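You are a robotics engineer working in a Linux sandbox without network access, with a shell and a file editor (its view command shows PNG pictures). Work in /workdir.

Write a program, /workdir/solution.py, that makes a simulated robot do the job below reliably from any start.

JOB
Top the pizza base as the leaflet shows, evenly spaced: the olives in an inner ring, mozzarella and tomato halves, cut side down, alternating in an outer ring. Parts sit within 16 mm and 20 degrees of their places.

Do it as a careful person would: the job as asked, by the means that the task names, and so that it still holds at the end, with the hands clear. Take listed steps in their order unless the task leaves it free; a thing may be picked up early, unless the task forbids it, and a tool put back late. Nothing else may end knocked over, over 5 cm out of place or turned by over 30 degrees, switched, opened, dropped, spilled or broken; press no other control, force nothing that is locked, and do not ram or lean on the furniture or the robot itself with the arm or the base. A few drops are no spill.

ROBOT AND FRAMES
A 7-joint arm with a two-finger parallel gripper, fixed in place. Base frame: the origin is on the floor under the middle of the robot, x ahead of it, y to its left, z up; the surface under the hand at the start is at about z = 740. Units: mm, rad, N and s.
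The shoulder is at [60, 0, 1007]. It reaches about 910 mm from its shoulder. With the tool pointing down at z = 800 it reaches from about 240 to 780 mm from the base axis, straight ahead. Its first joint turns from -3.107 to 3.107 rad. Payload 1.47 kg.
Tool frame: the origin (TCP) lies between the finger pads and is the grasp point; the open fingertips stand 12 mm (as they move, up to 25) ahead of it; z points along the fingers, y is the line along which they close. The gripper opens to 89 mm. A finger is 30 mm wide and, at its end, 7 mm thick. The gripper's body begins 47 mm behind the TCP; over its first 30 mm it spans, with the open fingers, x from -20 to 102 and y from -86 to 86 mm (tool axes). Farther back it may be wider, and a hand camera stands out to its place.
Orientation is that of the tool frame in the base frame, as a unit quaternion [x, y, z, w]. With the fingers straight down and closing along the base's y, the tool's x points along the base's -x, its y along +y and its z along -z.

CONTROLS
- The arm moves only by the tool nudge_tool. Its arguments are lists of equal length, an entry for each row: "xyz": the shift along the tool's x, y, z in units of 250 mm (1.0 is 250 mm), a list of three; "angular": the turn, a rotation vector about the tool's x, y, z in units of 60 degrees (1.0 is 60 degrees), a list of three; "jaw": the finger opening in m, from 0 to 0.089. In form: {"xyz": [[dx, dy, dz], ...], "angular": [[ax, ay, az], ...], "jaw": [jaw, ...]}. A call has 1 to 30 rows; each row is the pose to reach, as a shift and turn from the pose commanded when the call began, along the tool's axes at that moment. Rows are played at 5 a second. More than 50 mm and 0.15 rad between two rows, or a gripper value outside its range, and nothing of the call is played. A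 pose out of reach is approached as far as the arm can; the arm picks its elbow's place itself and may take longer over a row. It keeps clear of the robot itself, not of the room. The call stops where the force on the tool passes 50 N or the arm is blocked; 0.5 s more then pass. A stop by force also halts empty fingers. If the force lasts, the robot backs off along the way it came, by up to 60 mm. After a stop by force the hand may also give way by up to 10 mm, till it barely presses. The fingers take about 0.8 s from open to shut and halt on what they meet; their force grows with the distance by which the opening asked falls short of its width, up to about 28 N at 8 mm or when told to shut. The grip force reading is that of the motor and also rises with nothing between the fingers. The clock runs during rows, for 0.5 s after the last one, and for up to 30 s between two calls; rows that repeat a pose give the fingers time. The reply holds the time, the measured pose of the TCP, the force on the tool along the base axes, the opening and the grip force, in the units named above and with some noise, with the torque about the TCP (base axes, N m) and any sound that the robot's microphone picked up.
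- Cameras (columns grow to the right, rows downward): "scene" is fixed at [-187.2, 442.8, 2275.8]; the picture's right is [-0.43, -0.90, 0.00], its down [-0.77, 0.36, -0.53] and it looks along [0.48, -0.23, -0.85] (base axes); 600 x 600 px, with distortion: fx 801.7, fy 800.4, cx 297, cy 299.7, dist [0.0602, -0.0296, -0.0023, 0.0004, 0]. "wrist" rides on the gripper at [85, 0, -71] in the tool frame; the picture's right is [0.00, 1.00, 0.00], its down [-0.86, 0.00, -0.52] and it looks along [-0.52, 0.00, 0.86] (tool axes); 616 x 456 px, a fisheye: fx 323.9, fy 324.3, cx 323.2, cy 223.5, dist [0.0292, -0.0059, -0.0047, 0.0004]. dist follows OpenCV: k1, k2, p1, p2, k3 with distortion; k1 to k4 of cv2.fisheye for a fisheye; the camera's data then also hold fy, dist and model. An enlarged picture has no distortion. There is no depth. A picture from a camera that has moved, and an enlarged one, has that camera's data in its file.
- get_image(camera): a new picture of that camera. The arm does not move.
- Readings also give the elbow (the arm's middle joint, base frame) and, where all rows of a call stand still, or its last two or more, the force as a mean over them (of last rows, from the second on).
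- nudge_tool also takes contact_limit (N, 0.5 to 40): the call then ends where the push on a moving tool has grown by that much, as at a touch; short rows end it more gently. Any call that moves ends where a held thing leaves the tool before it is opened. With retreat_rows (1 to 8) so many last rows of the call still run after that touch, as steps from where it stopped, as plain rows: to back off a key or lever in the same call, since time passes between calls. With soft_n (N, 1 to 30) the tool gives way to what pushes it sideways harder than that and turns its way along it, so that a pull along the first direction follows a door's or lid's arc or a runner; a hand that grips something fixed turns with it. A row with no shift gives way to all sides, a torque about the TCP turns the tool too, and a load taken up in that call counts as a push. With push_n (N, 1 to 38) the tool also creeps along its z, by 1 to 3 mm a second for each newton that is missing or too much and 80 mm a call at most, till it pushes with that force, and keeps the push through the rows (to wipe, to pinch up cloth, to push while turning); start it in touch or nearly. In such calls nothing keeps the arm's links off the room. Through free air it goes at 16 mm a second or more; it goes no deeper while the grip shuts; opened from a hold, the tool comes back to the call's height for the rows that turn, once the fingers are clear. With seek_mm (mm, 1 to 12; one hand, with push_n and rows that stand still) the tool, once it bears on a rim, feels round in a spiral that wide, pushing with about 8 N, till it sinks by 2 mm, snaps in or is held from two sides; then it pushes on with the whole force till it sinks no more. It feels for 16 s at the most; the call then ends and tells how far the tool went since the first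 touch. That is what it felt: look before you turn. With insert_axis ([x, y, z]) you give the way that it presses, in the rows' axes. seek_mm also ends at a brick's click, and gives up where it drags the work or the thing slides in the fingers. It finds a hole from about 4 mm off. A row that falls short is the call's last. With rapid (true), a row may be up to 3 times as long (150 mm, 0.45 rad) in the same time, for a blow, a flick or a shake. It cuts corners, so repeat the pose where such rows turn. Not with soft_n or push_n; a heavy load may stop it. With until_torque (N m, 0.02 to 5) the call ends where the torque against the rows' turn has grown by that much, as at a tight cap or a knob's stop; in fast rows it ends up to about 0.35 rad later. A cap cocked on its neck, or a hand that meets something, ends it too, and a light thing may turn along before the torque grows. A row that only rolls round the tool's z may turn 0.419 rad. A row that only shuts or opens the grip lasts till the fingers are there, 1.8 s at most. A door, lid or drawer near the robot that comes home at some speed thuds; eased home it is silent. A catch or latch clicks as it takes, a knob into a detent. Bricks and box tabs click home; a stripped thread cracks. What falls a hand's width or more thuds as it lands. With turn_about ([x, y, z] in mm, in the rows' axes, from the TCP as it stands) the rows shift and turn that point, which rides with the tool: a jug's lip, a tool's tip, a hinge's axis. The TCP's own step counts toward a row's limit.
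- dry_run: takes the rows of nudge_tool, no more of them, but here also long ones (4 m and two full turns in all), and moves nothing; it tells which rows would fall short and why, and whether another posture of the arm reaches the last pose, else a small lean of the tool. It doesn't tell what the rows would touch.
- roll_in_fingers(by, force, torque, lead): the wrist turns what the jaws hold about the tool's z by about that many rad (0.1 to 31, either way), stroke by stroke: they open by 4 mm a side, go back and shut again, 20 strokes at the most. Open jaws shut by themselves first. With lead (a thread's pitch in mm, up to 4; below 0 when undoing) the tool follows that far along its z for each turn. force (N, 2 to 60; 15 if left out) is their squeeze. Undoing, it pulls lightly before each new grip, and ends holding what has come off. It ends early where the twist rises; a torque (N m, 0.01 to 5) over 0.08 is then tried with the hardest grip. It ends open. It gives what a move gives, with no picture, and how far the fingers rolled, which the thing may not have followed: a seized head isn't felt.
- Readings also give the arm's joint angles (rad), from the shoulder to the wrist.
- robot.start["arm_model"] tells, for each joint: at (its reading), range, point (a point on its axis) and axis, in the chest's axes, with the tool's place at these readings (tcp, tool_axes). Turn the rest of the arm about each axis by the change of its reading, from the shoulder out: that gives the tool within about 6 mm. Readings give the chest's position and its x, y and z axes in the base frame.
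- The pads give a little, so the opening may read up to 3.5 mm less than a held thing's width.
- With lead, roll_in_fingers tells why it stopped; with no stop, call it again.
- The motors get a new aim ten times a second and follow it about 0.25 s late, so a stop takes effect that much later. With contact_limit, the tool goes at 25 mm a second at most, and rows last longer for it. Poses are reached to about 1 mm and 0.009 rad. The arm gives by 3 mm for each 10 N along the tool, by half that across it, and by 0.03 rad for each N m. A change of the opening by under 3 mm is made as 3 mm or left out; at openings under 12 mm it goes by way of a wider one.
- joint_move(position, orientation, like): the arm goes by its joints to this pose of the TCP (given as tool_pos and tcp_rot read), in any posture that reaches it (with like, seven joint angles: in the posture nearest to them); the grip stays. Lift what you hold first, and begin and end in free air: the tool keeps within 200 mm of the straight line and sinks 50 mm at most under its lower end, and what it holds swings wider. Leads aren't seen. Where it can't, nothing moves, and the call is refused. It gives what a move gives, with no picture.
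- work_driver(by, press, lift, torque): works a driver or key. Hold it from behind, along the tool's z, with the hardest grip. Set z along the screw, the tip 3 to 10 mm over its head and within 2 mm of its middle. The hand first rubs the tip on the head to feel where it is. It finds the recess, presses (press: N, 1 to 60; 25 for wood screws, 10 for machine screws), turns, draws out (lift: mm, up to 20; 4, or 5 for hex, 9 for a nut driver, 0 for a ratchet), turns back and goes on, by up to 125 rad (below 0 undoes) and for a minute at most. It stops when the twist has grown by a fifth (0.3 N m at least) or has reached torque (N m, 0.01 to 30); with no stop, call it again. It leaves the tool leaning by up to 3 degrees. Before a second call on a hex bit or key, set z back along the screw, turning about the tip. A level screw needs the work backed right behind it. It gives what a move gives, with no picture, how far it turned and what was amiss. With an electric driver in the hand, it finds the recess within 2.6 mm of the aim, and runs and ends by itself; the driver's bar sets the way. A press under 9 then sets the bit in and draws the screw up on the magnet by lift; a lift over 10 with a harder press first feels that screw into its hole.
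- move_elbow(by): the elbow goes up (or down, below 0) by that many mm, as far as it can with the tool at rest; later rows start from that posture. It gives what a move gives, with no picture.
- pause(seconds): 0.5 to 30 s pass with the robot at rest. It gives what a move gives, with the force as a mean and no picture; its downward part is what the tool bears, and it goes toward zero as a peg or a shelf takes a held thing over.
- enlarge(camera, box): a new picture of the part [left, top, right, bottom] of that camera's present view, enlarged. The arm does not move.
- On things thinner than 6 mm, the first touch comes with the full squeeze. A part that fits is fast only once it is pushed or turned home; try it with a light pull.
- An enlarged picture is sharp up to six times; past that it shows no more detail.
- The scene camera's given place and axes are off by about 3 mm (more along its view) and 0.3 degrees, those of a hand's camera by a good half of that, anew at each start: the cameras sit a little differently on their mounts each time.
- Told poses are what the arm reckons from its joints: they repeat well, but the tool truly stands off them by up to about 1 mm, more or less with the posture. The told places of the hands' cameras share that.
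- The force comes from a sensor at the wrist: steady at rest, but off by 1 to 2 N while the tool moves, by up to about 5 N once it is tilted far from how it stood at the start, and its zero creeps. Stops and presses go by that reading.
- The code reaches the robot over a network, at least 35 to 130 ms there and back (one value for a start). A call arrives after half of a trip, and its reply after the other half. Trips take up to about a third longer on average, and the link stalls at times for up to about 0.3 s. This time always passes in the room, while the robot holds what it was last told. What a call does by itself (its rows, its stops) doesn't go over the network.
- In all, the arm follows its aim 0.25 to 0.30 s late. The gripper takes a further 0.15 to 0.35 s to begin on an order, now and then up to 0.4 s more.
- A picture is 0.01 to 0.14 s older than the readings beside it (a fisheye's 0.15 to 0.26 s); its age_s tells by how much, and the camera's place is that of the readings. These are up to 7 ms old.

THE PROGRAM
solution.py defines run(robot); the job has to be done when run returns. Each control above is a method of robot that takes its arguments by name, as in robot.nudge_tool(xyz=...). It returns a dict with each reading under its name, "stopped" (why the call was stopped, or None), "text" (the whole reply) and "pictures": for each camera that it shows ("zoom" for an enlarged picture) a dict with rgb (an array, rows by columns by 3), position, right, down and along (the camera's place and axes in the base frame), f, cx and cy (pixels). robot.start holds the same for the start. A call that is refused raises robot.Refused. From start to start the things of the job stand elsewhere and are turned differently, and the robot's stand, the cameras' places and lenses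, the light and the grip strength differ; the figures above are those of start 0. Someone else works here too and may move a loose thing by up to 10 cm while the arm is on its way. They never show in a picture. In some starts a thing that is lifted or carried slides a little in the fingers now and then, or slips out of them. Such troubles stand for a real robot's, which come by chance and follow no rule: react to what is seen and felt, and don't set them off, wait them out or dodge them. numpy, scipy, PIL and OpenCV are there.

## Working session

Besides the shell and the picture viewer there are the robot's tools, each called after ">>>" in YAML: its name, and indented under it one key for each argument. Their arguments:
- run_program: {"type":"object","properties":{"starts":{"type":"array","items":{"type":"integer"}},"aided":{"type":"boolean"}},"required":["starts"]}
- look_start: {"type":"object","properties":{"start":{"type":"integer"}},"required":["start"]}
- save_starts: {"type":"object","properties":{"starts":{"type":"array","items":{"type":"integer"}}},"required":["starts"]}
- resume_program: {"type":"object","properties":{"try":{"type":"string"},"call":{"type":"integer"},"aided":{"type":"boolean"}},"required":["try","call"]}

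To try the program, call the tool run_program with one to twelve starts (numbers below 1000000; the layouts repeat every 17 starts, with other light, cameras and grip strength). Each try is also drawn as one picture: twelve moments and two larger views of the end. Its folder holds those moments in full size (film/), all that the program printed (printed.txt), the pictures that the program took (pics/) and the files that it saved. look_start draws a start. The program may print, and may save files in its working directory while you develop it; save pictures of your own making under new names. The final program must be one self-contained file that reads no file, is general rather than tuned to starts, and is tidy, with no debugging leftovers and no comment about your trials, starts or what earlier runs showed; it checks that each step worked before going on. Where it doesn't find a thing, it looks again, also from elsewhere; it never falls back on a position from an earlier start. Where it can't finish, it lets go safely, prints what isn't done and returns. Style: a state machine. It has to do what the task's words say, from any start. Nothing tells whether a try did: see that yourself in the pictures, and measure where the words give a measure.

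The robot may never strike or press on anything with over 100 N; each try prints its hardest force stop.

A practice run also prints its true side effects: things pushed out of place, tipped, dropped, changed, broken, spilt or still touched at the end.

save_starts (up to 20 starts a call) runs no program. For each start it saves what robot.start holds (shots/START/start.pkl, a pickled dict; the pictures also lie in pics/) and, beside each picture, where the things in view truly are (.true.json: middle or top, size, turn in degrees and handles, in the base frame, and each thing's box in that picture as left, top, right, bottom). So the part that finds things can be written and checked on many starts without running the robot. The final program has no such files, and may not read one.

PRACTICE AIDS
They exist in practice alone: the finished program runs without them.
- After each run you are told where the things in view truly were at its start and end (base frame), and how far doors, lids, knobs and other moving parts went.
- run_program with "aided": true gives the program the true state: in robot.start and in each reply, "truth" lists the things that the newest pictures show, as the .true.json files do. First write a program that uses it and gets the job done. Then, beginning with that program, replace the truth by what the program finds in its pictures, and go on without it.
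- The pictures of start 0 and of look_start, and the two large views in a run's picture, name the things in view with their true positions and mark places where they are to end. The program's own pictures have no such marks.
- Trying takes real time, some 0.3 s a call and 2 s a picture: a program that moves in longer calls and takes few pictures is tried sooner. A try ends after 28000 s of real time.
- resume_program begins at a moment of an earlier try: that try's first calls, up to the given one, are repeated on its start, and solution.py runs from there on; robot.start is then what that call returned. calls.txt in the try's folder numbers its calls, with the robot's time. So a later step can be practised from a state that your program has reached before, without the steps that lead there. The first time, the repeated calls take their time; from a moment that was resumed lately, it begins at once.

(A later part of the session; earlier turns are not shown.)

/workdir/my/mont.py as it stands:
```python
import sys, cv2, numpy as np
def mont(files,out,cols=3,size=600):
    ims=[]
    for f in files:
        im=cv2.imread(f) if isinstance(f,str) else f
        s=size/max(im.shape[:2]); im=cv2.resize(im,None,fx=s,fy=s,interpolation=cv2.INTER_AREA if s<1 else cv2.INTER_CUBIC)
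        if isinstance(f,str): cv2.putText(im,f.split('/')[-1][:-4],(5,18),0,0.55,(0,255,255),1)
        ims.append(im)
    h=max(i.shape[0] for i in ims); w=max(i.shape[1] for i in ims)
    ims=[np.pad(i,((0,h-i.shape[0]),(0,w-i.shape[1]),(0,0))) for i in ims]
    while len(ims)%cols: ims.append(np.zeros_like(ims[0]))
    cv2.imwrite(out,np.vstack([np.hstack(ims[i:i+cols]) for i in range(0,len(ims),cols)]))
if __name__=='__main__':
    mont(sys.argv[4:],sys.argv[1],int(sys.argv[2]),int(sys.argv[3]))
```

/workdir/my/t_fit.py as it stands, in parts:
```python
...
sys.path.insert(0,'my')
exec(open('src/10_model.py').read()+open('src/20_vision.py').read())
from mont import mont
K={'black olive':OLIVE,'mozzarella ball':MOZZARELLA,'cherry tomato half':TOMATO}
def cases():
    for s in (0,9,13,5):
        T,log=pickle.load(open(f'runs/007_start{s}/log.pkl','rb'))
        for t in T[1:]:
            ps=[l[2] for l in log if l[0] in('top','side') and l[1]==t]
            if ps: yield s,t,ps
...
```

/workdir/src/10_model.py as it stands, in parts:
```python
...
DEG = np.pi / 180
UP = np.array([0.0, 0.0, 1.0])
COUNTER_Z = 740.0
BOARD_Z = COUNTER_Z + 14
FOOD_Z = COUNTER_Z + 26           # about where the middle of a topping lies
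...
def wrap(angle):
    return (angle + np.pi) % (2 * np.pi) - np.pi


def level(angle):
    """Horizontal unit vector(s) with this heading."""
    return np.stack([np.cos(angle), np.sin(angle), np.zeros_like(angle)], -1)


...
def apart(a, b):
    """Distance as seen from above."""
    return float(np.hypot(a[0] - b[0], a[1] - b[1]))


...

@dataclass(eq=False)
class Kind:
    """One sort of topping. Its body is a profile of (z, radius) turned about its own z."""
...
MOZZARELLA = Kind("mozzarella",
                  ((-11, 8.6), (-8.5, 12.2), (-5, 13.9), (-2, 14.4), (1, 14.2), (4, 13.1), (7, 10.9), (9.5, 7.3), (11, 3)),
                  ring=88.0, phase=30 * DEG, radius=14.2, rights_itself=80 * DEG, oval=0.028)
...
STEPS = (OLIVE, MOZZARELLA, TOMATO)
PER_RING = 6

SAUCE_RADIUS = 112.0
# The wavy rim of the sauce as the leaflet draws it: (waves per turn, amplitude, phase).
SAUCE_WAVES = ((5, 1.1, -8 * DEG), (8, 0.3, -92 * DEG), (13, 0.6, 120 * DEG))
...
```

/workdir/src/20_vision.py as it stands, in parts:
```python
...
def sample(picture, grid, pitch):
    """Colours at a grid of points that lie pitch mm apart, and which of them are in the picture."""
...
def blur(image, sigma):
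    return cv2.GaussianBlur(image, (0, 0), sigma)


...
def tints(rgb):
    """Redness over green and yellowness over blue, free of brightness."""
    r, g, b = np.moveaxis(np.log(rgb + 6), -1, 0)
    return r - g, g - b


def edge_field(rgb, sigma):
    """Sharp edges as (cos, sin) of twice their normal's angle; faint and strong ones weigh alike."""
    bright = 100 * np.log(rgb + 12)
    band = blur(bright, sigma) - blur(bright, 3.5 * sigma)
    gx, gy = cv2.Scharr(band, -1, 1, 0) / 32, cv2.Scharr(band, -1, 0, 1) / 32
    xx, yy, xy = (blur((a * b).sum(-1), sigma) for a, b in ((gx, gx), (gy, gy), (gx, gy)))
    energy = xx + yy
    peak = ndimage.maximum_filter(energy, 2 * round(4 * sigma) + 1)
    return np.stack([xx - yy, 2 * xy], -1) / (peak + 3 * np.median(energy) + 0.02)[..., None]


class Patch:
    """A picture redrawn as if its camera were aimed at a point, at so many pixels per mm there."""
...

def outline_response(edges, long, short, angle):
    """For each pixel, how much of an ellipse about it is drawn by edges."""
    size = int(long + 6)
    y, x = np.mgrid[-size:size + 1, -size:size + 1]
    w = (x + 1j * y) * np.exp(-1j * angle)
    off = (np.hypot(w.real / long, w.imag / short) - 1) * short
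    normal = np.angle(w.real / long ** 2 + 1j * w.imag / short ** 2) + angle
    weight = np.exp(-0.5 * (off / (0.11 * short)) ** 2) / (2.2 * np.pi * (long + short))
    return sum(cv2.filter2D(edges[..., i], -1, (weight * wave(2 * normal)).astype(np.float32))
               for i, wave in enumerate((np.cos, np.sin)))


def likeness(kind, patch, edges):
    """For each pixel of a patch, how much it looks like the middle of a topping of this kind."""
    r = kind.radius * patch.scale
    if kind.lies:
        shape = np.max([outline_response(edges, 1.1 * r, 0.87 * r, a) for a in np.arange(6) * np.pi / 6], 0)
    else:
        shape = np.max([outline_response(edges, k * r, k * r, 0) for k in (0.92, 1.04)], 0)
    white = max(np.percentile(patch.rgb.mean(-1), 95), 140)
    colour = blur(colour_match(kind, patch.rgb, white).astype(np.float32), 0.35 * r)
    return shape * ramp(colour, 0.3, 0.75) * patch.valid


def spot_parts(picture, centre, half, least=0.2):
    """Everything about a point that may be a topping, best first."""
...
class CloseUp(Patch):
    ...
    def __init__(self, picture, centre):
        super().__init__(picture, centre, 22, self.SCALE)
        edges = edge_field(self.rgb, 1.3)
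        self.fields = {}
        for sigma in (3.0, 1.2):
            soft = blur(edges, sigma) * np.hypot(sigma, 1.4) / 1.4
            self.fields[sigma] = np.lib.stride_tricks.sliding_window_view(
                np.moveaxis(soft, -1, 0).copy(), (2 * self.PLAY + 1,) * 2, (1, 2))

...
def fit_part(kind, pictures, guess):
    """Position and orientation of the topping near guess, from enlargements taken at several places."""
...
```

View /workdir/my/a.png

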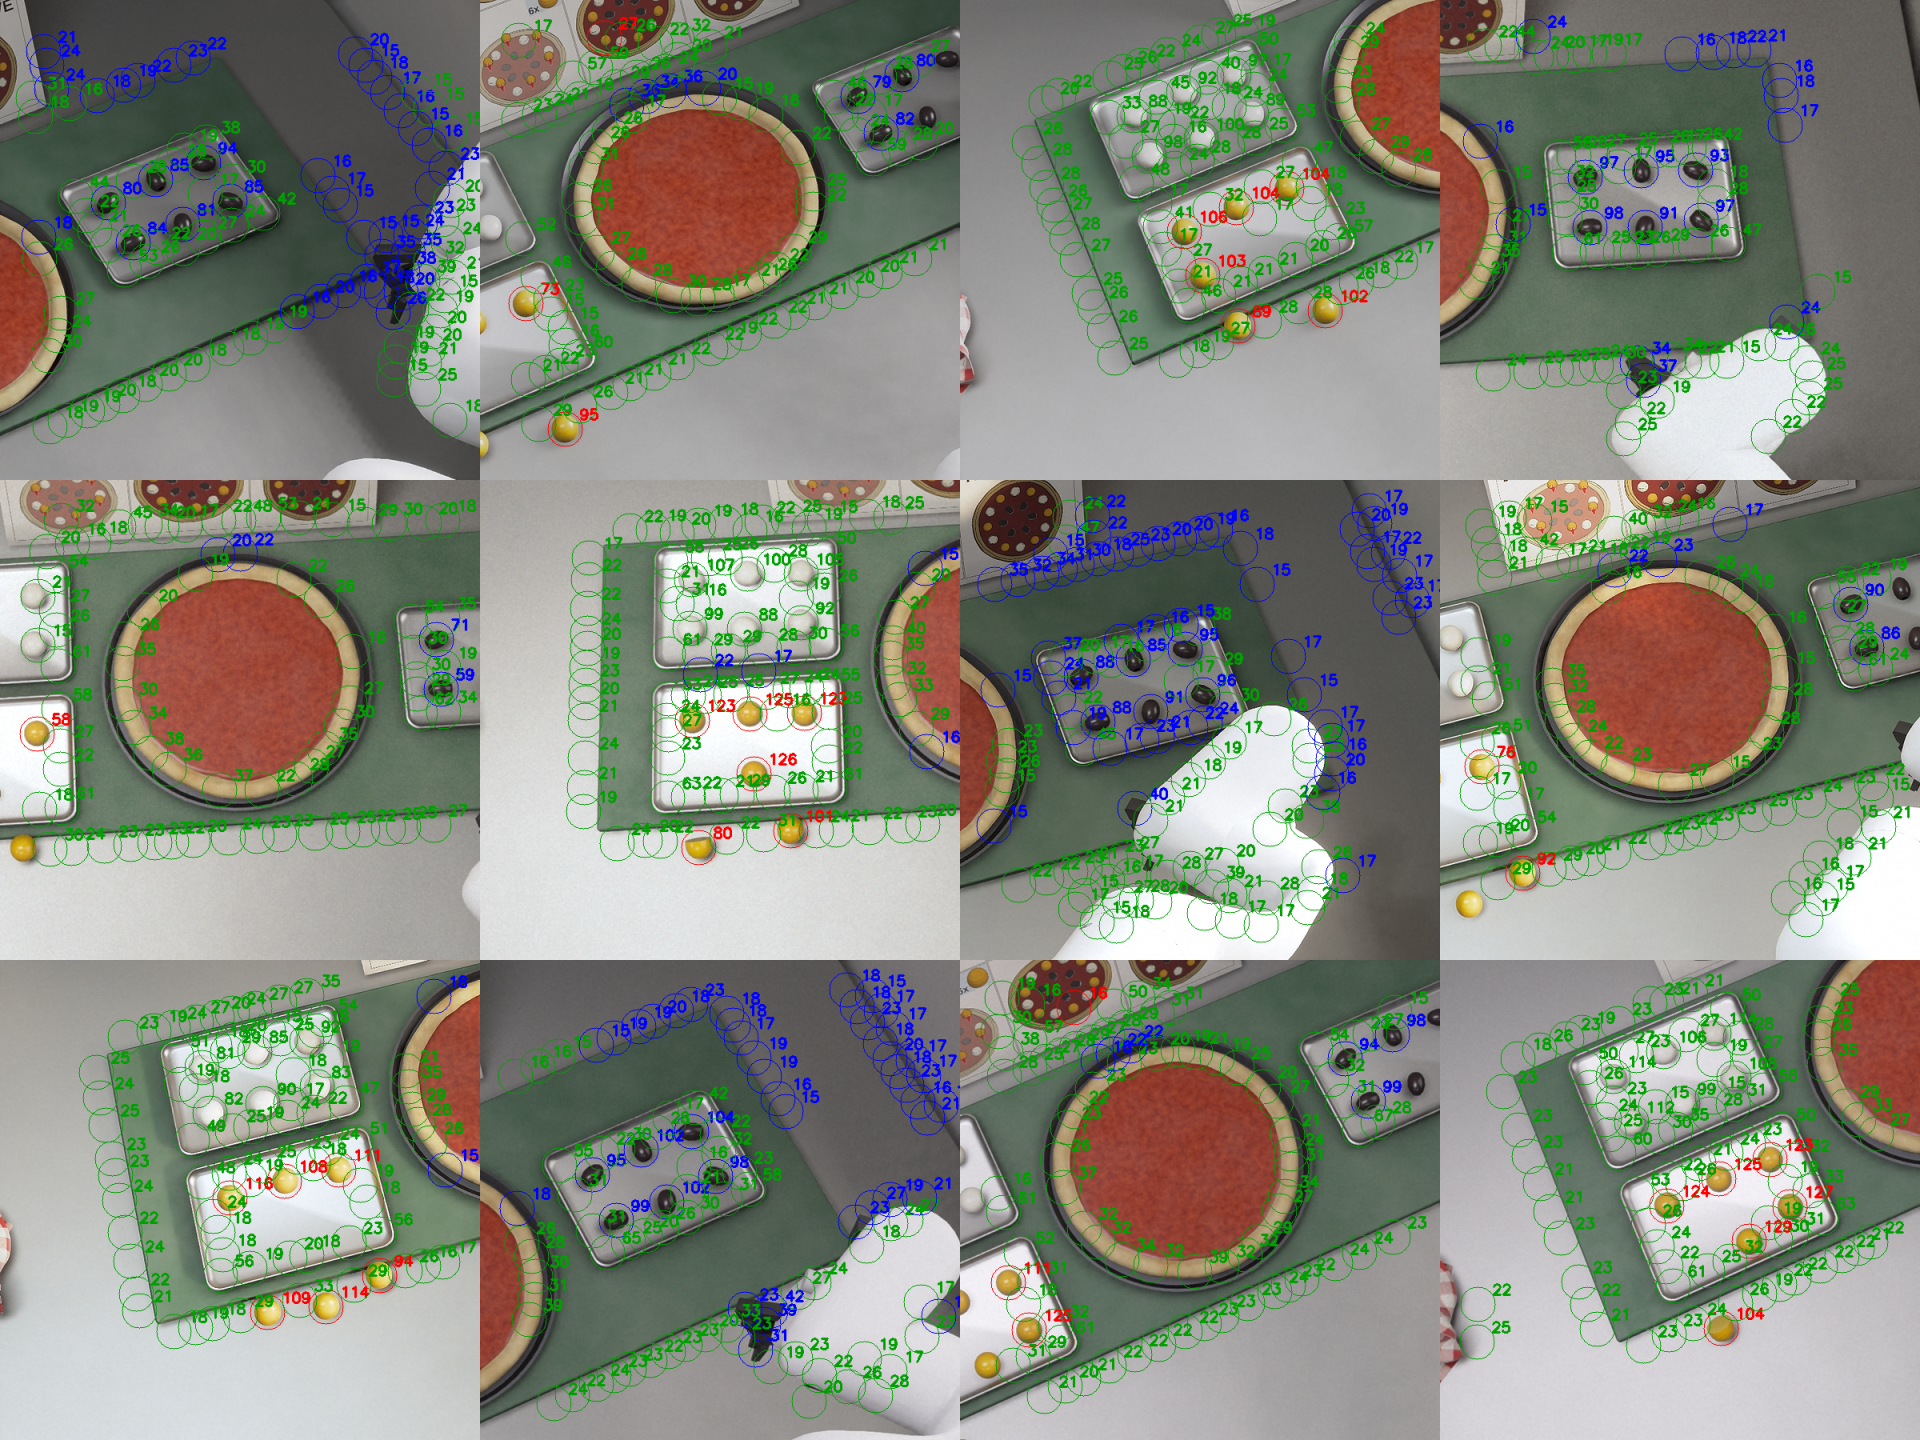

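View /workdir/start0/pics/000_scene.png

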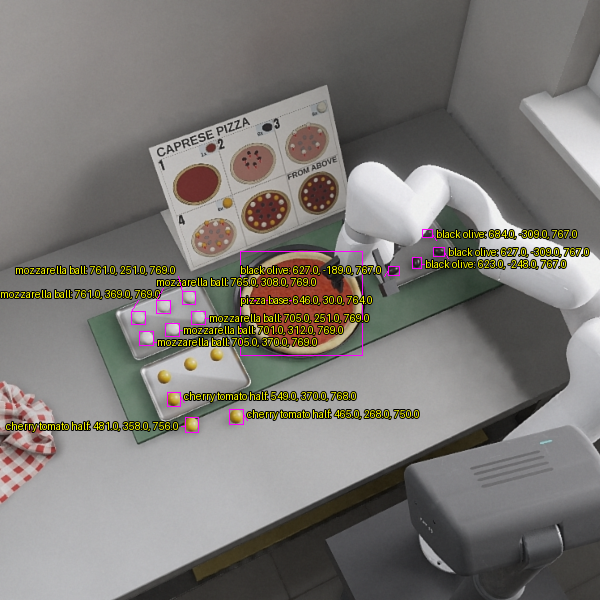

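```bash
cd /workdir; python3 - <<'E'
s=open('src/20_vision.py').read()
old=s[s.index("def outline_response"):s.index("def likeness")]
new='''def outline_response(edges, long, short, angle):
    """For each pixel, how much of an ellipse about it is drawn by edges; one-sided arcs count little."""
    size = int(long + 6)
    y, x = np.mgrid[-size:size + 1, -size:size + 1]
    w = (x + 1j * y) * np.exp(-1j * angle)
    off = (np.hypot(w.real / long, w.imag / short) - 1) * short
    normal = np.angle(w.real / long ** 2 + 1j * w.imag / short ** 2) + angle
    ring = np.exp(-0.5 * (off / (0.11 * short)) ** 2) / (2.2 * np.pi * (long + short))
    whole, sideways, lengthways = (
        sum(cv2.filter2D(edges[i], -1, (weight * wave(2 * normal)).astype(np.float32))
            for i, wave in enumerate((np.cos, np.sin)))
        for weight in (ring, ring * np.cos(normal), ring * np.sin(normal)))
    return (whole - np.hypot(sideways, lengthways)) * 14 / short


'''
s=s.replace(old,new)
s=s.replace("return np.stack([xx - yy, 2 * xy], -1) / (peak + 3 * np.median(energy) + 0.02)[..., None]","return np.stack([xx - yy, 2 * xy]) / (peak + 3 * np.median(energy) + 0.02)")
s=s.replace("""            soft = blur(edges, sigma) * np.hypot(sigma, 1.4) / 1.4
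            self.fields[sigma] = np.lib.stride_tricks.sliding_window_view(
                np.moveaxis(soft, -1, 0).copy(), (2 * self.PLAY + 1,) * 2, (1, 2))""","""            soft = np.stack([blur(plane, sigma) for plane in edges]) * np.hypot(sigma, 1.4) / 1.4
            self.fields[sigma] = np.lib.stride_tricks.sliding_window_view(soft, (2 * self.PLAY + 1,) * 2, (1, 2))""")
open('src/20_vision.py','w').write(s)
E
cat > my/t_spot2.py <<'E'
import sys; sys.path.insert(0,'my')
from t_fit import *
for s in (0,9,13,5):
    T,log=pickle.load(open(f'runs/007_start{s}/log.pkl','rb'))
    px=T[0]['centre'][0]
    for tags in (('tile',),('wide',),('pizza',)):
      good={k.name[:3]:[] for k in STEPS}; bad={k.name[:3]:[0] for k in STEPS}
      for tag,t,p in log:
        if tag not in tags: continue
        if tag=='tile':
            ray=np.array([(308-p['cx'])/p['f'],(308-p['cy'])/p['f'],1])@np.array([p['right'],p['down'],p['along']])
            c=p['position']+ray*(766-p['position'][2])/ray[2]; half=220
        else: c=np.append(p['position'][:2],766); half=130 if tag=='wide' else 220
        for f in spot_parts(p,c,half,0.15):
            if f.pos[0]>px+150: continue
            ok=any(K.get(t['name']) is f.kind and apart(t['centre'],f.pos)<22 for t in T)
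            (good if ok else bad)[f.kind.name[:3]].append(round(f.score*100))
      print(s,tags,{k:(sorted(good[k])[:5],sorted(bad[k])[::-1][:6]) for k in good})
import pickle
p=pickle.load(open('shots/0/start.pkl','rb'))['pictures']['scene']
for u in ((150,565),(400,450),(540,388),(160,215),(440,112),(560,260)):
    ray=np.array([(u[0]-p['cx'])/p['f'],(u[1]-p['cy'])/p['f'],1])@np.array([p['right'],p['down'],p['along']])
    print(u,np.round(p['position']+ray*(740-p['position'][2])/ray[2]))
E
python3 my/t_spot2.py
```

```text
0 ('tile',) {'oli': ([37, 71, 73, 73, 73], [30, 21, 19, 18, 16, 0]), 'moz': ([57, 60, 60, 60, 65], [21, 20, 20, 20, 19, 19]), 'tom': ([54, 65, 66, 69], [67, 66, 66, 24, 0])}
0 ('wide',) {'oli': ([21, 22, 23, 41, 44], [37, 36, 35, 34, 33, 31]), 'moz': ([19, 21, 28, 36, 36], [29, 22, 22, 20, 20, 20]), 'tom': ([42, 47, 51, 52, 62], [70, 53, 53, 46, 45, 29])}
0 ('pizza',) {'oli': ([16], [36, 35, 34, 33, 32, 31]), 'moz': ([], [23, 23, 21, 21, 21, 21]), 'tom': ([], [0])}
9 ('tile',) {'oli': ([49, 85, 86, 86, 92], [28, 21, 21, 18, 16, 16]), 'moz': ([62, 62, 69, 69, 71], [25, 24, 24, 24, 23, 22]), 'tom': ([54, 63, 87], [85, 85, 84, 0])}
9 ('wide',) {'oli': ([16, 17, 29, 30, 50], [53, 50, 43, 43, 42, 40]), 'moz': ([27, 29, 30, 38, 42], [28, 22, 22, 22, 21, 20]), 'tom': ([37, 38, 43, 51, 56], [79, 74, 56, 55, 51, 23])}
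9 ('pizza',) {'oli': ([], [37, 34, 33, 30, 30, 28]), 'moz': ([19], [28, 26, 25, 23, 23, 21]), 'tom': ([], [23, 0])}
13 ('tile',) {'oli': ([19, 79, 83, 84, 85], [32, 20, 20, 18, 16, 0]), 'moz': ([47, 51, 54, 56, 57], [23, 23, 21, 20, 19, 19]), 'tom': ([59, 60, 72, 74], [79, 73, 73, 0])}
13 ('wide',) {'oli': ([20, 24, 35, 41, 54], [54, 45, 43, 42, 42, 40]), 'moz': ([16, 31, 33, 41, 43], [25, 24, 22, 22, 21, 21]), 'tom': ([41, 55, 55, 56, 56], [52, 46, 42, 19, 18, 15])}
13 ('pizza',) {'oli': ([20, 24], [41, 35, 33, 31, 28, 27]), 'moz': ([15], [22, 21, 20, 18, 18, 18]), 'tom': ([22], [31, 18, 16, 0])}
5 ('tile',) {'oli': ([87, 89, 90, 90, 92], [30, 26, 23, 22, 20, 19]), 'moz': ([17, 66, 74, 75, 76], [26, 26, 24, 22, 21, 21]), 'tom': ([70, 85, 87, 88], [86, 86, 85, 34, 0])}
5 ('wide',) {'oli': ([19, 30, 35, 47, 53], [52, 46, 46, 46, 44, 43]), 'moz': ([27, 29, 35, 36, 43], [32, 24, 22, 21, 21, 21]), 'tom': ([23, 50, 64, 78, 80], [81, 72, 65, 62, 58, 58])}
5 ('pizza',) {'oli': ([18], [36, 36, 36, 34, 31, 23]), 'moz': ([], [27, 22, 21, 21, 20, 20]), 'tom': ([19], [27, 0])}
(150, 565) [269. 531. 740.]
(400, 450) [266.  -3. 740.]
(540, 388) [ 260. -339.  740.]
(160, 215) [1040.  226.  740.]
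(440, 112) [1046. -562.  740.]
(560, 260) [ 515. -570.  740.]
```

```bash
cd /workdir; cat > src/30_scene.py <<'E'


# ---------------------------------------------------------------- the pizza and its board

@dataclass
class Pizza:
    """The base: the middle of its sauce, and the heading that is the leaflet's right."""
    pos: np.ndarray
    yaw: float = 0.0

    def place(self, kind, index):
        """Where a topping belongs, and the heading that it should have there."""
        angle = self.yaw + kind.phase + index * 2 * np.pi / PER_RING
        return self.pos + kind.ring * level(angle), angle


@dataclass
class Board:
    """The board under the pan and the trays. The leaflet stands behind it and leans away."""
    pos: np.ndarray
    back: np.ndarray
    half_depth: float
    half_length: float

    def point(self, back, left):
        return self.pos + back * self.back + left * np.cross(UP, self.back)

    def offsets(self, points):
        """How far points lie behind and to the left of its middle."""
        return (points - self.pos) @ self.back, (points - self.pos) @ np.cross(UP, self.back)

    def covers(self, points, margin=0.0):
        back, left = self.offsets(points)
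        return (abs(back) < self.half_depth + margin) & (abs(left) < self.half_length + margin)

    def near_leaflet(self, points):
        return self.offsets(points)[0] > self.half_depth + 10 + 0.35 * (points[..., 2] - COUNTER_Z)


def plan_grid(centre, half, pitch):
    """A level square of points; rows run along x and columns along y."""
    steps = np.arange(-half, half + pitch / 2, pitch)
    return centre + steps[:, None, None] * [1, 0, 0] + steps[None, :, None] * [0, 1, 0]


def sauce_colour(rgb):
    red, yellow = tints(rgb)
    return red - np.maximum(yellow, 0)


def find_sauce(picture):
    """Rough middle of the pizza: the best disc of red within the arm's reach."""
    pitch = 4
    grid = plan_grid(np.array([500.0, 0.0, FOOD_Z]), 700, pitch)
    rgb, inside = sample(picture, grid, pitch)
    red = ((sauce_colour(rgb) > 0.3) & inside).astype(np.float32)
    r = np.hypot(*np.mgrid[-36:37, -36:37]) * pitch
    disc, surround = r < SAUCE_RADIUS, (r > SAUCE_RADIUS + 8) & (r < 144)
    fill = cv2.filter2D(red, -1, disc / disc.sum() - surround / surround.sum())
    best = np.unravel_index(fill.argmax(), fill.shape)
    return grid[best] if fill[best] > 0.4 else None


def find_board(picture, near):
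    pitch = 4
    grid = plan_grid(np.array([near[0], near[1], BOARD_Z]), 640, pitch)
    rgb, inside = sample(picture, grid, pitch)
    red, yellow = tints(rgb)
    green = ndimage.binary_opening((yellow - 2 * red > 0.3) & (red < -0.08) & inside)
    labels, count = ndimage.label(green)
    large = np.flatnonzero(np.bincount(labels.ravel())[1:] * pitch ** 2 > 6000) + 1
    if not len(large):
        return None
    middle, size, angle = cv2.minAreaRect(grid[np.isin(labels, large)][:, :2].astype(np.float32))
    back = level(np.float64(angle + (90 if size[0] > size[1] else 0)) * DEG)
    return Board(np.array([*middle, BOARD_Z]), back * np.sign(back[0]), min(size) / 2, max(size) / 2)


def sauce_rim(picture, centre):
    """Headings and radii about centre at which the sauce is seen to end."""
    angles, pitch = np.arange(360) * DEG, 0.25
    radii = SAUCE_RADIUS + np.arange(-20, 20, pitch)
    rgb, inside = sample(picture, centre + radii[None, :, None] * level(angles)[:, None], pitch)
    red = sauce_colour(rgb)
    fall = -ndimage.gaussian_filter1d(rgb[..., 0] - 2 * rgb[..., 1], 3, 1, order=1)
    before, after = (np.roll(ndimage.uniform_filter1d(red, 8, 1), shift, 1) for shift in (10, -10))
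    beyond = np.roll(tints(rgb)[1], -16, 1)
    fall *= (before > 0.3) & (after < 0.25) & (beyond > 0.15) & inside & (abs(radii - SAUCE_RADIUS) < 16)
    seen = fall.max(1) > 1.5
    return angles[seen], radii[fall.argmax(1)][seen]


def robust_fit(design, values):
    """Least squares that ignores outliers: coefficients and residuals."""
    weights = np.ones(len(values))
    for spread in (8, 4, 2, 1, 1, 0.5, 0.5):
        coefficients = np.linalg.lstsq(design * weights[:, None], values * weights, rcond=None)[0]
        residuals = values - design @ coefficients
        weights = 1 / (1 + (residuals / spread) ** 2)
    return coefficients, residuals


def sauce_waves(angles):
    return sum(size * np.cos(count * angles + phase) for count, size, phase in SAUCE_WAVES)


def fit_pizza(picture, guess):
    """The pizza's middle and heading from the whole rim of its sauce, seen from above."""
    centre = guess
    for _ in range(4):
        angles, radii = sauce_rim(picture, centre)
        if len(angles) < 120:
            return None
        design = np.column_stack([np.ones(len(angles)), level(angles)[:, :2], level(2 * angles)[:, :2]])
        centre = centre + np.append(robust_fit(design[:, :3], radii)[0][1:], 0)
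    yaws = np.arange(360) * DEG
    misfit = [np.minimum(abs(robust_fit(design, radii - sauce_waves(angles - yaw))[1]), 1.5).mean() for yaw in yaws]
    pz = Pizza(centre, float(yaws[np.argmin(misfit)]))
    pz.dbg = (angles, radii, np.array(misfit))
    return pz if len(angles) > 240 else None
E
cat > my/t_pz.py <<'E'
import sys; sys.path.insert(0,'my')
from t_fit import *
import json,glob
exec(open('src/30_scene.py').read())
for s in range(17):
    p=pickle.load(open(f'shots/{s}/start.pkl','rb'))['pictures']['scene']
    f=glob.glob(f'/workdir/shots/{s}/**/*scene*.true.json',recursive=True)[0]
    T=json.load(open(f)); T=T if isinstance(T,list) else T.get('things',T)
    t=[t for t in T if t['name'].startswith('pizza')][0]; c=np.array(t.get('centre',t.get('middle')))
    q=find_sauce(p); b=find_board(p,c)
    print(s,c,None if q is None else np.round(q-c),np.round(b.pos-c),np.round(b.back,2),round(b.half_depth),round(b.half_length),np.round(p['position']))
import matplotlib; matplotlib.use('Agg'); import matplotlib.pyplot as plt
E
cat > my/t_pz2.py <<'E'
import sys; sys.path.insert(0,'my')
from t_fit import *
exec(open('src/30_scene.py').read())
ims=[]
for s in (0,9,13,5):
    T,log=pickle.load(open(f'runs/007_start{s}/log.pkl','rb'))
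    c=np.array(T[0]['centre'],float); c[2]=765
    for tag,t,p in log:
        if tag=='scene': print('scene',find_sauce(p)-c,find_board(p,c))
        if tag in('pizza','pizza_zoom','pizza_scene'):
            t0=time.time(); z=fit_pizza(p,c+[8,-6,0])
            if z is None: print(s,tag,None); continue
            a,r,m=z.dbg; far=abs(wrap(np.arange(360)*DEG-z.yaw))>20*DEG
            print(s,tag,np.round(z.pos-c,1),round(wrap(z.yaw)/DEG),T[0]['yaw'],len(a),'R %.1f'%np.median(r),'misfit %.2f next %.2f'%(m.min(),m[far].min()),'%.1fs'%(time.time()-t0))
            if tag=='pizza_zoom':
                im=np.full((300,1080,3),255,np.uint8)
                for aa,rr in zip(a,r): cv2.circle(im,(int(aa/DEG*3),int(150-30*(rr-np.median(r)))),2,(0,0,0),-1)
                for aa in np.arange(360)*DEG: cv2.circle(im,(int(aa/DEG*3),int(150-30*sauce_waves(aa-z.yaw))),1,(0,0,255),-1)
                ims.append(np.hstack([im,cv2.resize(p['rgb'][...,::-1],(300,300))]))
cv2.imwrite('my/a.png',np.vstack(ims))
E
sed -i '$d' my/t_pz.py; python3 my/t_pz.py; python3 my/t_pz2.py
```

```text
0 [646.  30. 764.] [14.  2.  2.] [ 20.   0. -10.] [1.   0.01 0.  ] 161 441 [-187.  443. 2276.]
1 [605. -20. 764.] [-9.  4.  2.] [-10.   2. -10.] [ 1. -0. -0.] 158 438 [  37.  548. 2236.]
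2 [605. -70. 764.] [-5.  2.  2.] [  -8. -256.  -10.] [ 1. -0. -0.] 156 176 [  44. -103. 2242.]
3 [ 655. -120.  764.] [5. 0. 2.] [  6.  -2. -10.] [ 1. -0. -0.] 158 438 [ 205. -415. 2156.]
4 [605. -70. 764.] [-1. -2.  2.] [ -2.  -2. -10.] [ 1. -0. -0.] 158 438 [ 176. -237. 2191.]
5 [605. -70. 764.] [3. 6. 2.] [  3.   4. -10.] [1.   0.01 0.  ] 159 438 [ 134.  172. 2257.]
6 [ 605. -120.  764.] [ 3. -4.  2.] [  0.  -6. -10.] [ 1. -0. -0.] 160 438 [  52.  690. 2167.]
7 [605. -70. 764.] [  7. -10.   2.] [  2. -12. -10.] [ 1. -0. -0.] 158 440 [ 105.  409. 2244.]
8 [605. -20. 764.] None [ -4.   2. -10.] [ 1. -0. -0.] 160 438 [-135.   77. 2273.]
9 [605. -70. 764.] [3. 2. 2.] [  0.   2. -10.] [ 1.   -0.01 -0.  ] 159 439 [ 167.  -38. 2232.]
10 [605. -70. 764.] [-5. -2.  2.] [ -8.  -8. -10.] [ 1. -0. -0.] 156 436 [ 143. -124. 2225.]
11 [655. -20. 764.] [5. 8. 2.] [ -0.   6. -10.] [1.   0.01 0.  ] 159 438 [ -29.  499. 2253.]
12 [605.  30. 764.] [ 3. -2.  2.] [ -2.  -6. -10.] [ 1. -0. -0.] 158 438 [ 114.  577. 2229.]
13 [ 605. -120.  764.] None [  4.   0. -10.] [1. 0. 0.] 160 440 [ -55.   82. 2279.]
14 [655. -70. 764.] [1. 2. 2.] [  2.   4. -10.] [1. 0. 0.] 158 436 [ 200. -175. 2215.]
15 [605. -70. 764.] [-1.  2.  2.] [ -2.   2. -10.] [ 1. -0. -0.] 158 438 [ 140. -300. 2187.]
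16 [ 655. -120.  764.] None [  4.   4. -10.] [ 1. -0. -0.] 160 440 [ -50.  317. 2270.]
scene [14. -2.  1.] Board(pos=array([666.62329102,  30.00802612, 754.        ]), back=array([0.99991568, 0.01298592, 0.        ]), half_depth=162.27203369140625, half_length=442.0406188964844)
0 pizza_scene [12.8  0.1  0. ] 20 18.0 360 R 116.0 misfit 0.61 next 0.61 0.1s
0 pizza [0.5 1.4 0. ] 156 18.0 350 R 115.8 misfit 0.63 next 0.64 0.1s
0 pizza_zoom [-0.1  0.9  0. ] 19 18.0 354 R 116.0 misfit 0.62 next 0.63 0.1s
scene [-1.  2.  1.] Board(pos=array([604.76171875, -68.08224487, 754.        ]), back=array([ 0.99997555, -0.00699287, -0.        ]), half_depth=159.2688446044922, half_length=438.9403381347656)
9 pizza_scene [0.2 0.6 0. ] 130 -90.0 360 R 115.2 misfit 0.67 next 0.67 0.1s
9 pizza [ 0.8 -0.5  0. ] 49 -90.0 348 R 115.0 misfit 0.52 next 0.58 0.1s
9 pizza_zoom [ 0.9 -1.   0. ] 48 -90.0 360 R 115.2 misfit 0.50 next 0.52 0.1s
scene [7. 0. 1.] Board(pos=array([ 609., -120.,  754.]), back=array([ 1.0000000e+00, -1.2246468e-16, -0.0000000e+00]), half_depth=160.0, half_length=440.0)
13 pizza_scene [ 6.  -0.7  0. ] -89 -90.0 360 R 115.2 misfit 0.58 next 0.59 0.1s
13 pizza [0.7 2.6 0. ] 49 -90.0 355 R 113.5 misfit 0.54 next 0.57 0.1s
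13 pizza_zoom [0.2 0.1 0. ] 49 -90.0 360 R 113.8 misfit 0.51 next 0.55 0.1s
scene [3. 6. 1.] Board(pos=array([608.15881348, -64.86700439, 754.        ]), back=array([0.99997589, 0.00694428, 0.        ]), half_depth=159.60723876953125, half_length=438.2116394042969)
5 pizza_scene [3.5 4.5 0. ] -91 -90.0 360 R 115.2 misfit 0.63 next 0.66 0.1s
5 pizza [0.2 1.  0. ] 48 -90.0 360 R 115.2 misfit 0.52 next 0.54 0.1s
5 pizza_zoom [-0.3  0.6  0. ] 49 -90.0 360 R 115.2 misfit 0.51 next 0.52 0.1s
```

View /workdir/my/a.png

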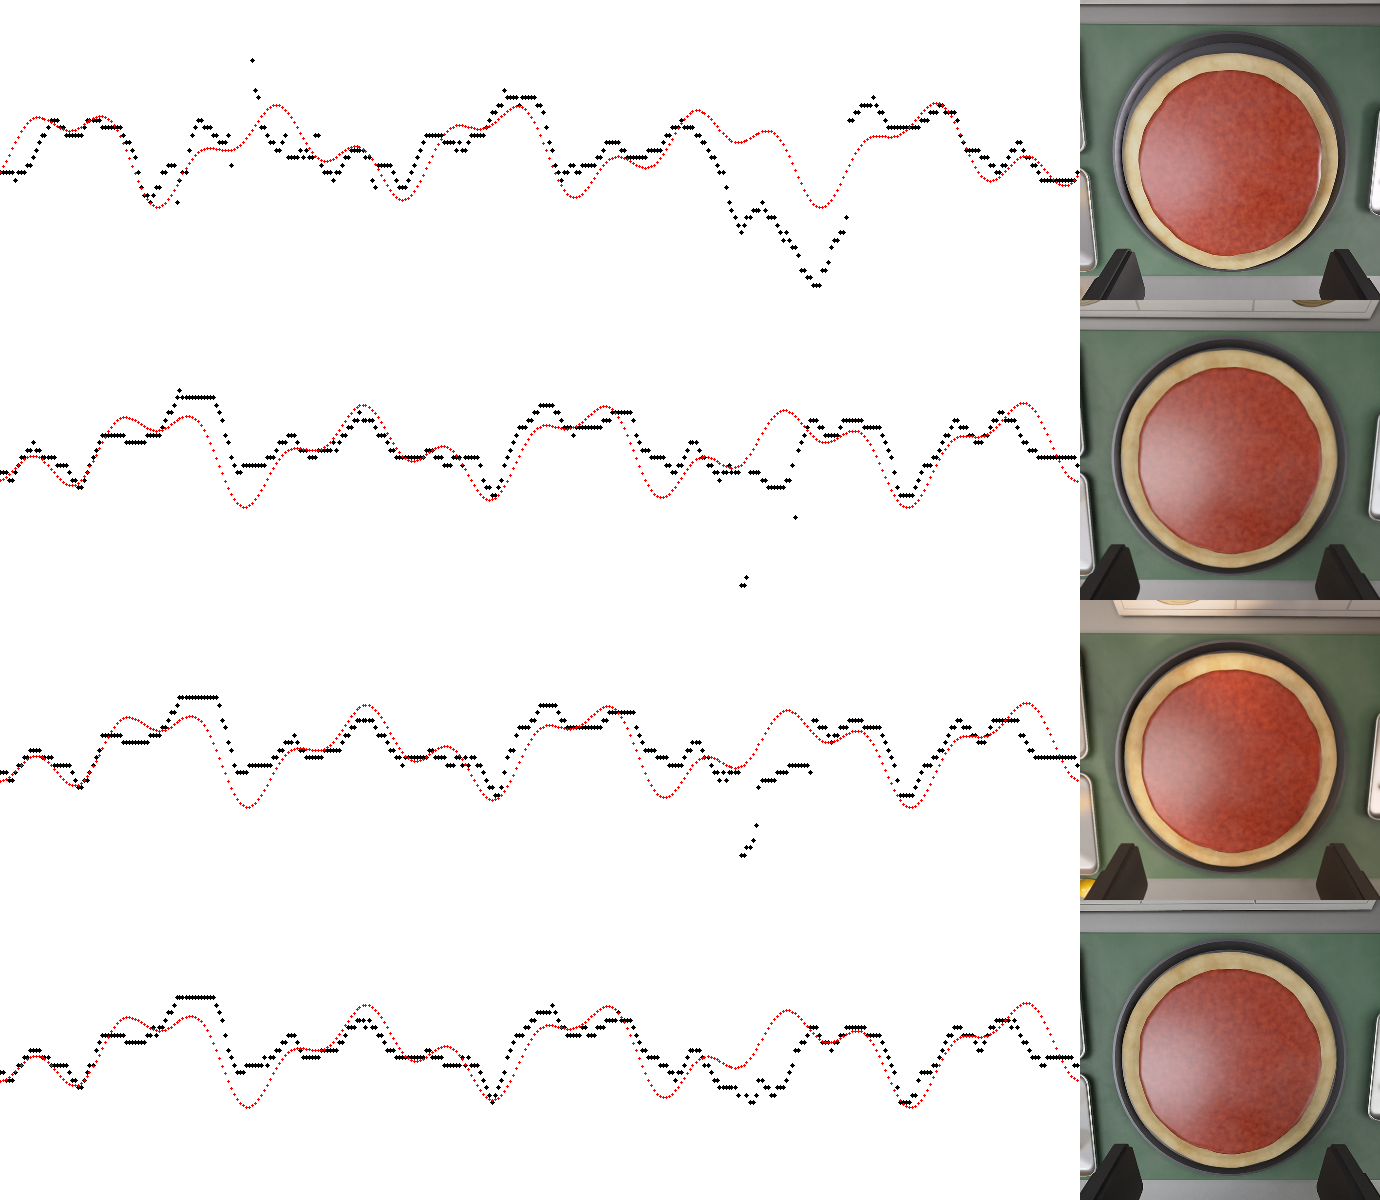

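```bash
cd /workdir; python3 - <<'E'
s=open('src/30_scene.py').read()
old=s[s.index("    red = sauce_colour(rgb)\n    fall"):s.index("def robust_fit")]
new='''    dough = rgb @ [-0.35, 1, -0.65] / (rgb.mean((1, 2))[:, None] + 20)     # above zero on dough, below on sauce
    rise = ndimage.gaussian_filter1d(dough, 3, 1, order=1)
    before, after = (np.roll(ndimage.uniform_filter1d(dough, 8, 1), shift, 1) for shift in (16, -12))
    rise *= (before < -0.01) & (after > 0.03) & inside & (abs(radii - SAUCE_RADIUS) < 15)
    seen = rise.max(1) > 0.006
    return angles[seen], radii[rise.argmax(1)][seen]


'''
s=s.replace(old,new)
open('src/30_scene.py','w').write(s)
s=open('src/10_model.py').read().replace("SAUCE_RADIUS = 112.0","SAUCE_RADIUS = 114.5")
open('src/10_model.py','w').write(s)
E
cat > my/t_pz3.py <<'E'
import sys; sys.path.insert(0,'my')
from t_fit import *
exec(open('src/30_scene.py').read())
for s in (0,9,13,5):
    T,log=pickle.load(open(f'runs/007_start{s}/log.pkl','rb'))
    c=np.array(T[0]['centre'],float); c[2]=765
    for tag,t,p in log:
        if tag=='pizza_zoom':
            a,r=sauce_rim(p,c); a=a-T[0]['yaw']*DEG
            D=np.column_stack([np.ones(len(a))]+[f(k*a) for k in range(1,30) for f in (np.cos,np.sin)])
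            co,res=robust_fit(D,r); z=co[1::2]-1j*co[2::2]
            print(s,len(a),'R %.1f rms %.2f'%(co[0],res.std()),' '.join('%d:%.2f/%d'%(k+1,abs(v),np.angle(v)/DEG) for k,v in enumerate(z) if abs(v)>0.1))
E
python3 my/t_pz3.py
```

```text
0 360 R 116.0 rms 0.11 1:0.84/-86 3:0.49/-119 4:0.10/-77 5:0.64/0 7:0.31/-41 8:0.27/-95 10:0.15/-144 12:0.15/-11 13:0.40/121 16:0.10/0 17:0.13/10 18:0.17/-61 29:0.15/8
9 360 R 115.3 rms 0.11 1:1.21/-44 3:0.44/-123 5:0.64/0 7:0.31/-39 8:0.28/-99 10:0.15/-148 12:0.18/-23 13:0.40/117 17:0.16/2 18:0.17/-61 29:0.15/0
13 360 R 113.8 rms 0.10 1:0.21/-119 3:0.47/-123 5:0.62/-2 7:0.32/-44 8:0.26/-101 10:0.15/-154 12:0.14/-31 13:0.40/111 16:0.12/2 17:0.18/-5 18:0.15/-71 29:0.14/-11
5 360 R 115.2 rms 0.10 1:0.87/157 3:0.47/-122 5:0.64/0 7:0.33/-47 8:0.28/-99 10:0.14/-147 12:0.13/-22 13:0.40/116 16:0.12/8 17:0.16/1 18:0.15/-69 29:0.14/-2
```

```bash
cd /workdir; python3 - <<'E'
s=open('src/10_model.py').read()
old=s[s.index("# The wavy rim"):s.index("@dataclass(eq=False)\nclass Part")]
new='''# The sauce's wavy rim shows how the base is turned: (waves per turn, amplitude, phase in degrees).
SAUCE_WAVES = ((3, 0.47, -122), (5, 0.64, 0), (7, 0.32, -43), (8, 0.27, -98), (10, 0.15, -148),
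               (12, 0.15, -22), (13, 0.4, 116), (17, 0.16, 2), (18, 0.16, -65))


'''
s=s.replace(old,new); open('src/10_model.py','w').write(s)
s=open('src/30_scene.py').read().replace("count * angles + phase)","count * angles + phase * DEG)"); open('src/30_scene.py','w').write(s)
E
python3 my/t_pz2.py | grep -v ^scene; python3 - <<'E'
import json,glob,numpy as np
for s in range(17):
    f=glob.glob(f'/workdir/shots/{s}/**/*scene*.true.json',recursive=True)[0]
    T=json.load(open(f)); T=T if isinstance(T,list) else T.get('things',T)
    out=[]
    for n in ('black','mozz','cherry'):
        P=[(t.get('centre',t.get('middle')),t['yaw']) for t in T if t['name'].startswith(n)]
        if P:
            P.sort(key=lambda p:-np.hypot(p[0][0]-60,p[0][1])); out.append((n[:3],len(P),P[0][0][:2],round(np.hypot(P[0][0][0]-60,P[0][0][1])),[round(p[1]) for p in P] if n=='black' else ''))
    print(s,out)
E
```

```text
0 pizza_scene [12.8  0.   0. ] 18 18.0 360 R 115.8 misfit 0.22 next 0.55 0.1s
0 pizza [0.5 1.2 0. ] 18 18.0 360 R 115.8 misfit 0.20 next 0.53 0.1s
0 pizza_zoom [-0.   0.9  0. ] 18 18.0 360 R 116.0 misfit 0.18 next 0.53 0.1s
9 pizza_scene [0.1 0.7 0. ] -90 -90.0 360 R 115.2 misfit 0.21 next 0.55 0.1s
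9 pizza [ 0.8 -0.6  0. ] -89 -90.0 360 R 115.0 misfit 0.18 next 0.50 0.1s
9 pizza_zoom [ 0.9 -1.   0. ] -90 -90.0 360 R 115.2 misfit 0.17 next 0.51 0.1s
13 pizza_scene [ 5.9 -0.8  0. ] -90 -90.0 360 R 115.2 misfit 0.21 next 0.52 0.1s
13 pizza [0.6 2.2 0. ] -89 -90.0 360 R 113.5 misfit 0.19 next 0.49 0.1s
13 pizza_zoom [ 0.2 -0.1  0. ] -90 -90.0 360 R 113.8 misfit 0.17 next 0.52 0.1s
5 pizza_scene [3.4 4.5 0. ] -90 -90.0 360 R 115.2 misfit 0.20 next 0.53 0.1s
5 pizza [0.2 1.  0. ] -90 -90.0 360 R 115.0 misfit 0.19 next 0.52 0.1s
5 pizza_zoom [-0.3  0.6  0. ] -90 -90.0 360 R 115.2 misfit 0.17 next 0.52 0.1s
0 [('bla', 6, [684.0, -309.0], 696, [-115, 178, 111, 44, -23, -90]), ('moz', 6, [761.0, 369.0], 792, ''), ('che', 3, [549.0, 370.0], 613, '')]
1 [('bla', 6, [634.0, -359.0], 677, [-115, 178, 44, 111, -23, -90]), ('moz', 6, [711.0, 319.0], 725, ''), ('che', 3, [493.0, 298.0], 526, '')]
2 [('bla', 6, [634.0, -409.0], 705, [-115, 178, 44, 111, -23, -90]), ('moz', 6, [711.0, 269.0], 704, ''), ('che', 3, [504.0, 209.0], 491, '')]
3 [('bla', 6, [684.0, -459.0], 775, [-115, 178, 44, 111, -23, -90]), ('moz', 6, [761.0, 219.0], 734, ''), ('che', 3, [549.0, 220.0], 536, '')]
4 [('bla', 6, [634.0, -409.0], 705, [-115, 178, 44, 111, -23, -90]), ('moz', 6, [711.0, 269.0], 704, ''), ('che', 3, [475.0, 196.0], 459, '')]
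5 [('bla', 6, [634.0, -409.0], 705, [-115, 178, 44, 111, -23, -90]), ('moz', 6, [711.0, 269.0], 704, ''), ('che', 3, [483.0, 205.0], 470, '')]
6 [('bla', 6, [634.0, -459.0], 735, [-115, 178, 44, 111, -23, -90]), ('moz', 6, [711.0, 219.0], 687, ''), ('che', 3, [499.0, 220.0], 491, '')]
7 [('bla', 6, [634.0, -409.0], 705, [-115, 178, 44, 111, -23, -90]), ('moz', 6, [711.0, 269.0], 704, ''), ('che', 3, [479.0, 209.0], 468, '')]
8 [('bla', 6, [634.0, -359.0], 677, [-115, 178, 44, 111, -23, -90]), ('moz', 6, [711.0, 319.0], 725, ''), ('che', 3, [495.0, 289.0], 522, '')]
9 [('bla', 6, [634.0, -409.0], 705, [-115, 178, 44, 111, -23, -90]), ('moz', 6, [711.0, 269.0], 704, ''), ('che', 3, [493.0, 204.0], 479, '')]
10 [('bla', 6, [634.0, -409.0], 705, [-115, 178, 44, 111, -23, -90]), ('moz', 6, [711.0, 269.0], 704, ''), ('che', 3, [476.0, 225.0], 473, '')]
11 [('bla', 6, [684.0, -359.0], 720, [-115, 178, 44, 111, -23, -90]), ('moz', 6, [761.0, 319.0], 770, ''), ('che', 3, [458.0, 316.0], 508, '')]
12 [('bla', 6, [634.0, -309.0], 652, [-115, 178, 111, 44, -23, -90]), ('moz', 6, [711.0, 369.0], 748, ''), ('che', 3, [499.0, 370.0], 574, '')]
13 [('bla', 6, [634.0, -459.0], 735, [-115, 178, 44, 111, -23, -90]), ('moz', 6, [711.0, 219.0], 687, ''), ('che', 3, [428.0, 207.0], 422, '')]
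14 [('bla', 6, [684.0, -409.0], 746, [-115, 178, 44, 111, -23, -90]), ('moz', 6, [761.0, 269.0], 751, ''), ('che', 3, [552.0, 253.0], 553, '')]
15 [('bla', 6, [634.0, -409.0], 705, [-115, 178, 44, 111, -23, -90]), ('moz', 6, [711.0, 269.0], 704, ''), ('che', 3, [495.0, 212.0], 484, '')]
16 [('bla', 6, [684.0, -459.0], 775, [-115, 178, 44, 111, -23, -90]), ('moz', 6, [761.0, 219.0], 734, ''), ('che', 3, [555.0, 197.0], 533, '')]
```

```bash
cd /workdir; cat > my/t_moz.py <<'E'
import sys; sys.path.insert(0,'my')
from t_fit import *
exec(open('src/30_scene.py').read())
def outline(p,c):
    a=np.arange(120)*3*DEG; rr=np.arange(11,18,0.05)
    v=Patch(p,c,22,6)
    for it in range(3):
        g=c+rr[None,:,None]*(np.cos(a)[:,None,None]*v.axes[0]+np.sin(a)[:,None,None]*v.axes[1])
        rgb,_=sample(p,g,0.05); b=np.log(rgb+12)
        e=np.linalg.norm(ndimage.gaussian_filter1d(b,4,1,order=1)-ndimage.gaussian_filter1d(b,14,1,order=1),axis=2); e=ndimage.gaussian_filter1d(e,0.7,0,mode='wrap')
        r=rr[e.argmax(1)]
        co,_=robust_fit(np.column_stack([np.ones(120),np.cos(a),np.sin(a)]),r); c=c+co[1]*v.axes[0]+co[2]*v.axes[1]
    return np.cos(a)[:,None]*v.axes[0]+np.sin(a)[:,None]*v.axes[1],r
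if __name__=='__main__':
  for s,t,ps in cases():
    if K[t['name']] is not MOZZARELLA: continue
    part=fit_part(MOZZARELLA,ps,np.array(t['centre'],float))
    d,r=outline(ps[0],part.pos); a=np.arctan2(d[:,1],d[:,0])-t['yaw']*DEG
    D=np.column_stack([np.ones(len(a))]+[f(k*a) for k in range(1,8) for f in (np.cos,np.sin)])
    co,res=robust_fit(D,r); z=co[1::2]-1j*co[2::2]
    print(s,t['yaw'],'R %.2f med %.2f'%(co[0],np.median(abs(res))),' '.join('%d:%.2f/%d'%(k+1,abs(v),np.angle(v)/DEG) for k,v in enumerate(z) if k>0 and abs(v)>0.04))
E
python3 my/t_moz.py
```

```text
0 -90.0 R 14.75 med 0.01 2:0.39/144 5:0.11/-125
0 44.0 R 14.48 med 0.01 2:0.40/145 5:0.11/-118
0 178.0 R 14.71 med 0.02 2:0.39/145 5:0.12/-119
9 -90.0 R 14.66 med 0.02 2:0.51/157 3:0.13/-162 4:0.10/-160 5:0.17/-133
9 44.0 R 14.83 med 0.02 2:0.38/144 5:0.12/-128
9 178.0 R 14.34 med 0.02 2:0.37/141 3:0.04/-113 4:0.05/126 5:0.10/-91 6:0.05/-127 7:0.05/106
13 -90.0 R 14.16 med 0.01 2:0.39/142 5:0.11/-122
13 44.0 R 14.12 med 0.01 2:0.38/145 5:0.10/-116
13 178.0 R 14.18 med 0.02 2:0.39/139 3:0.05/-53 5:0.09/-107
5 -90.0 R 14.22 med 0.03 2:0.43/166 3:0.15/-110 4:0.12/-83 5:0.17/-92 6:0.07/-26 7:0.05/4
5 44.0 R 14.67 med 0.02 2:0.38/144 5:0.11/-125
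5 178.0 R 14.43 med 0.02 2:0.42/139 3:0.05/-41 4:0.06/175 5:0.06/-110 6:0.05/-80 7:0.05/143
```

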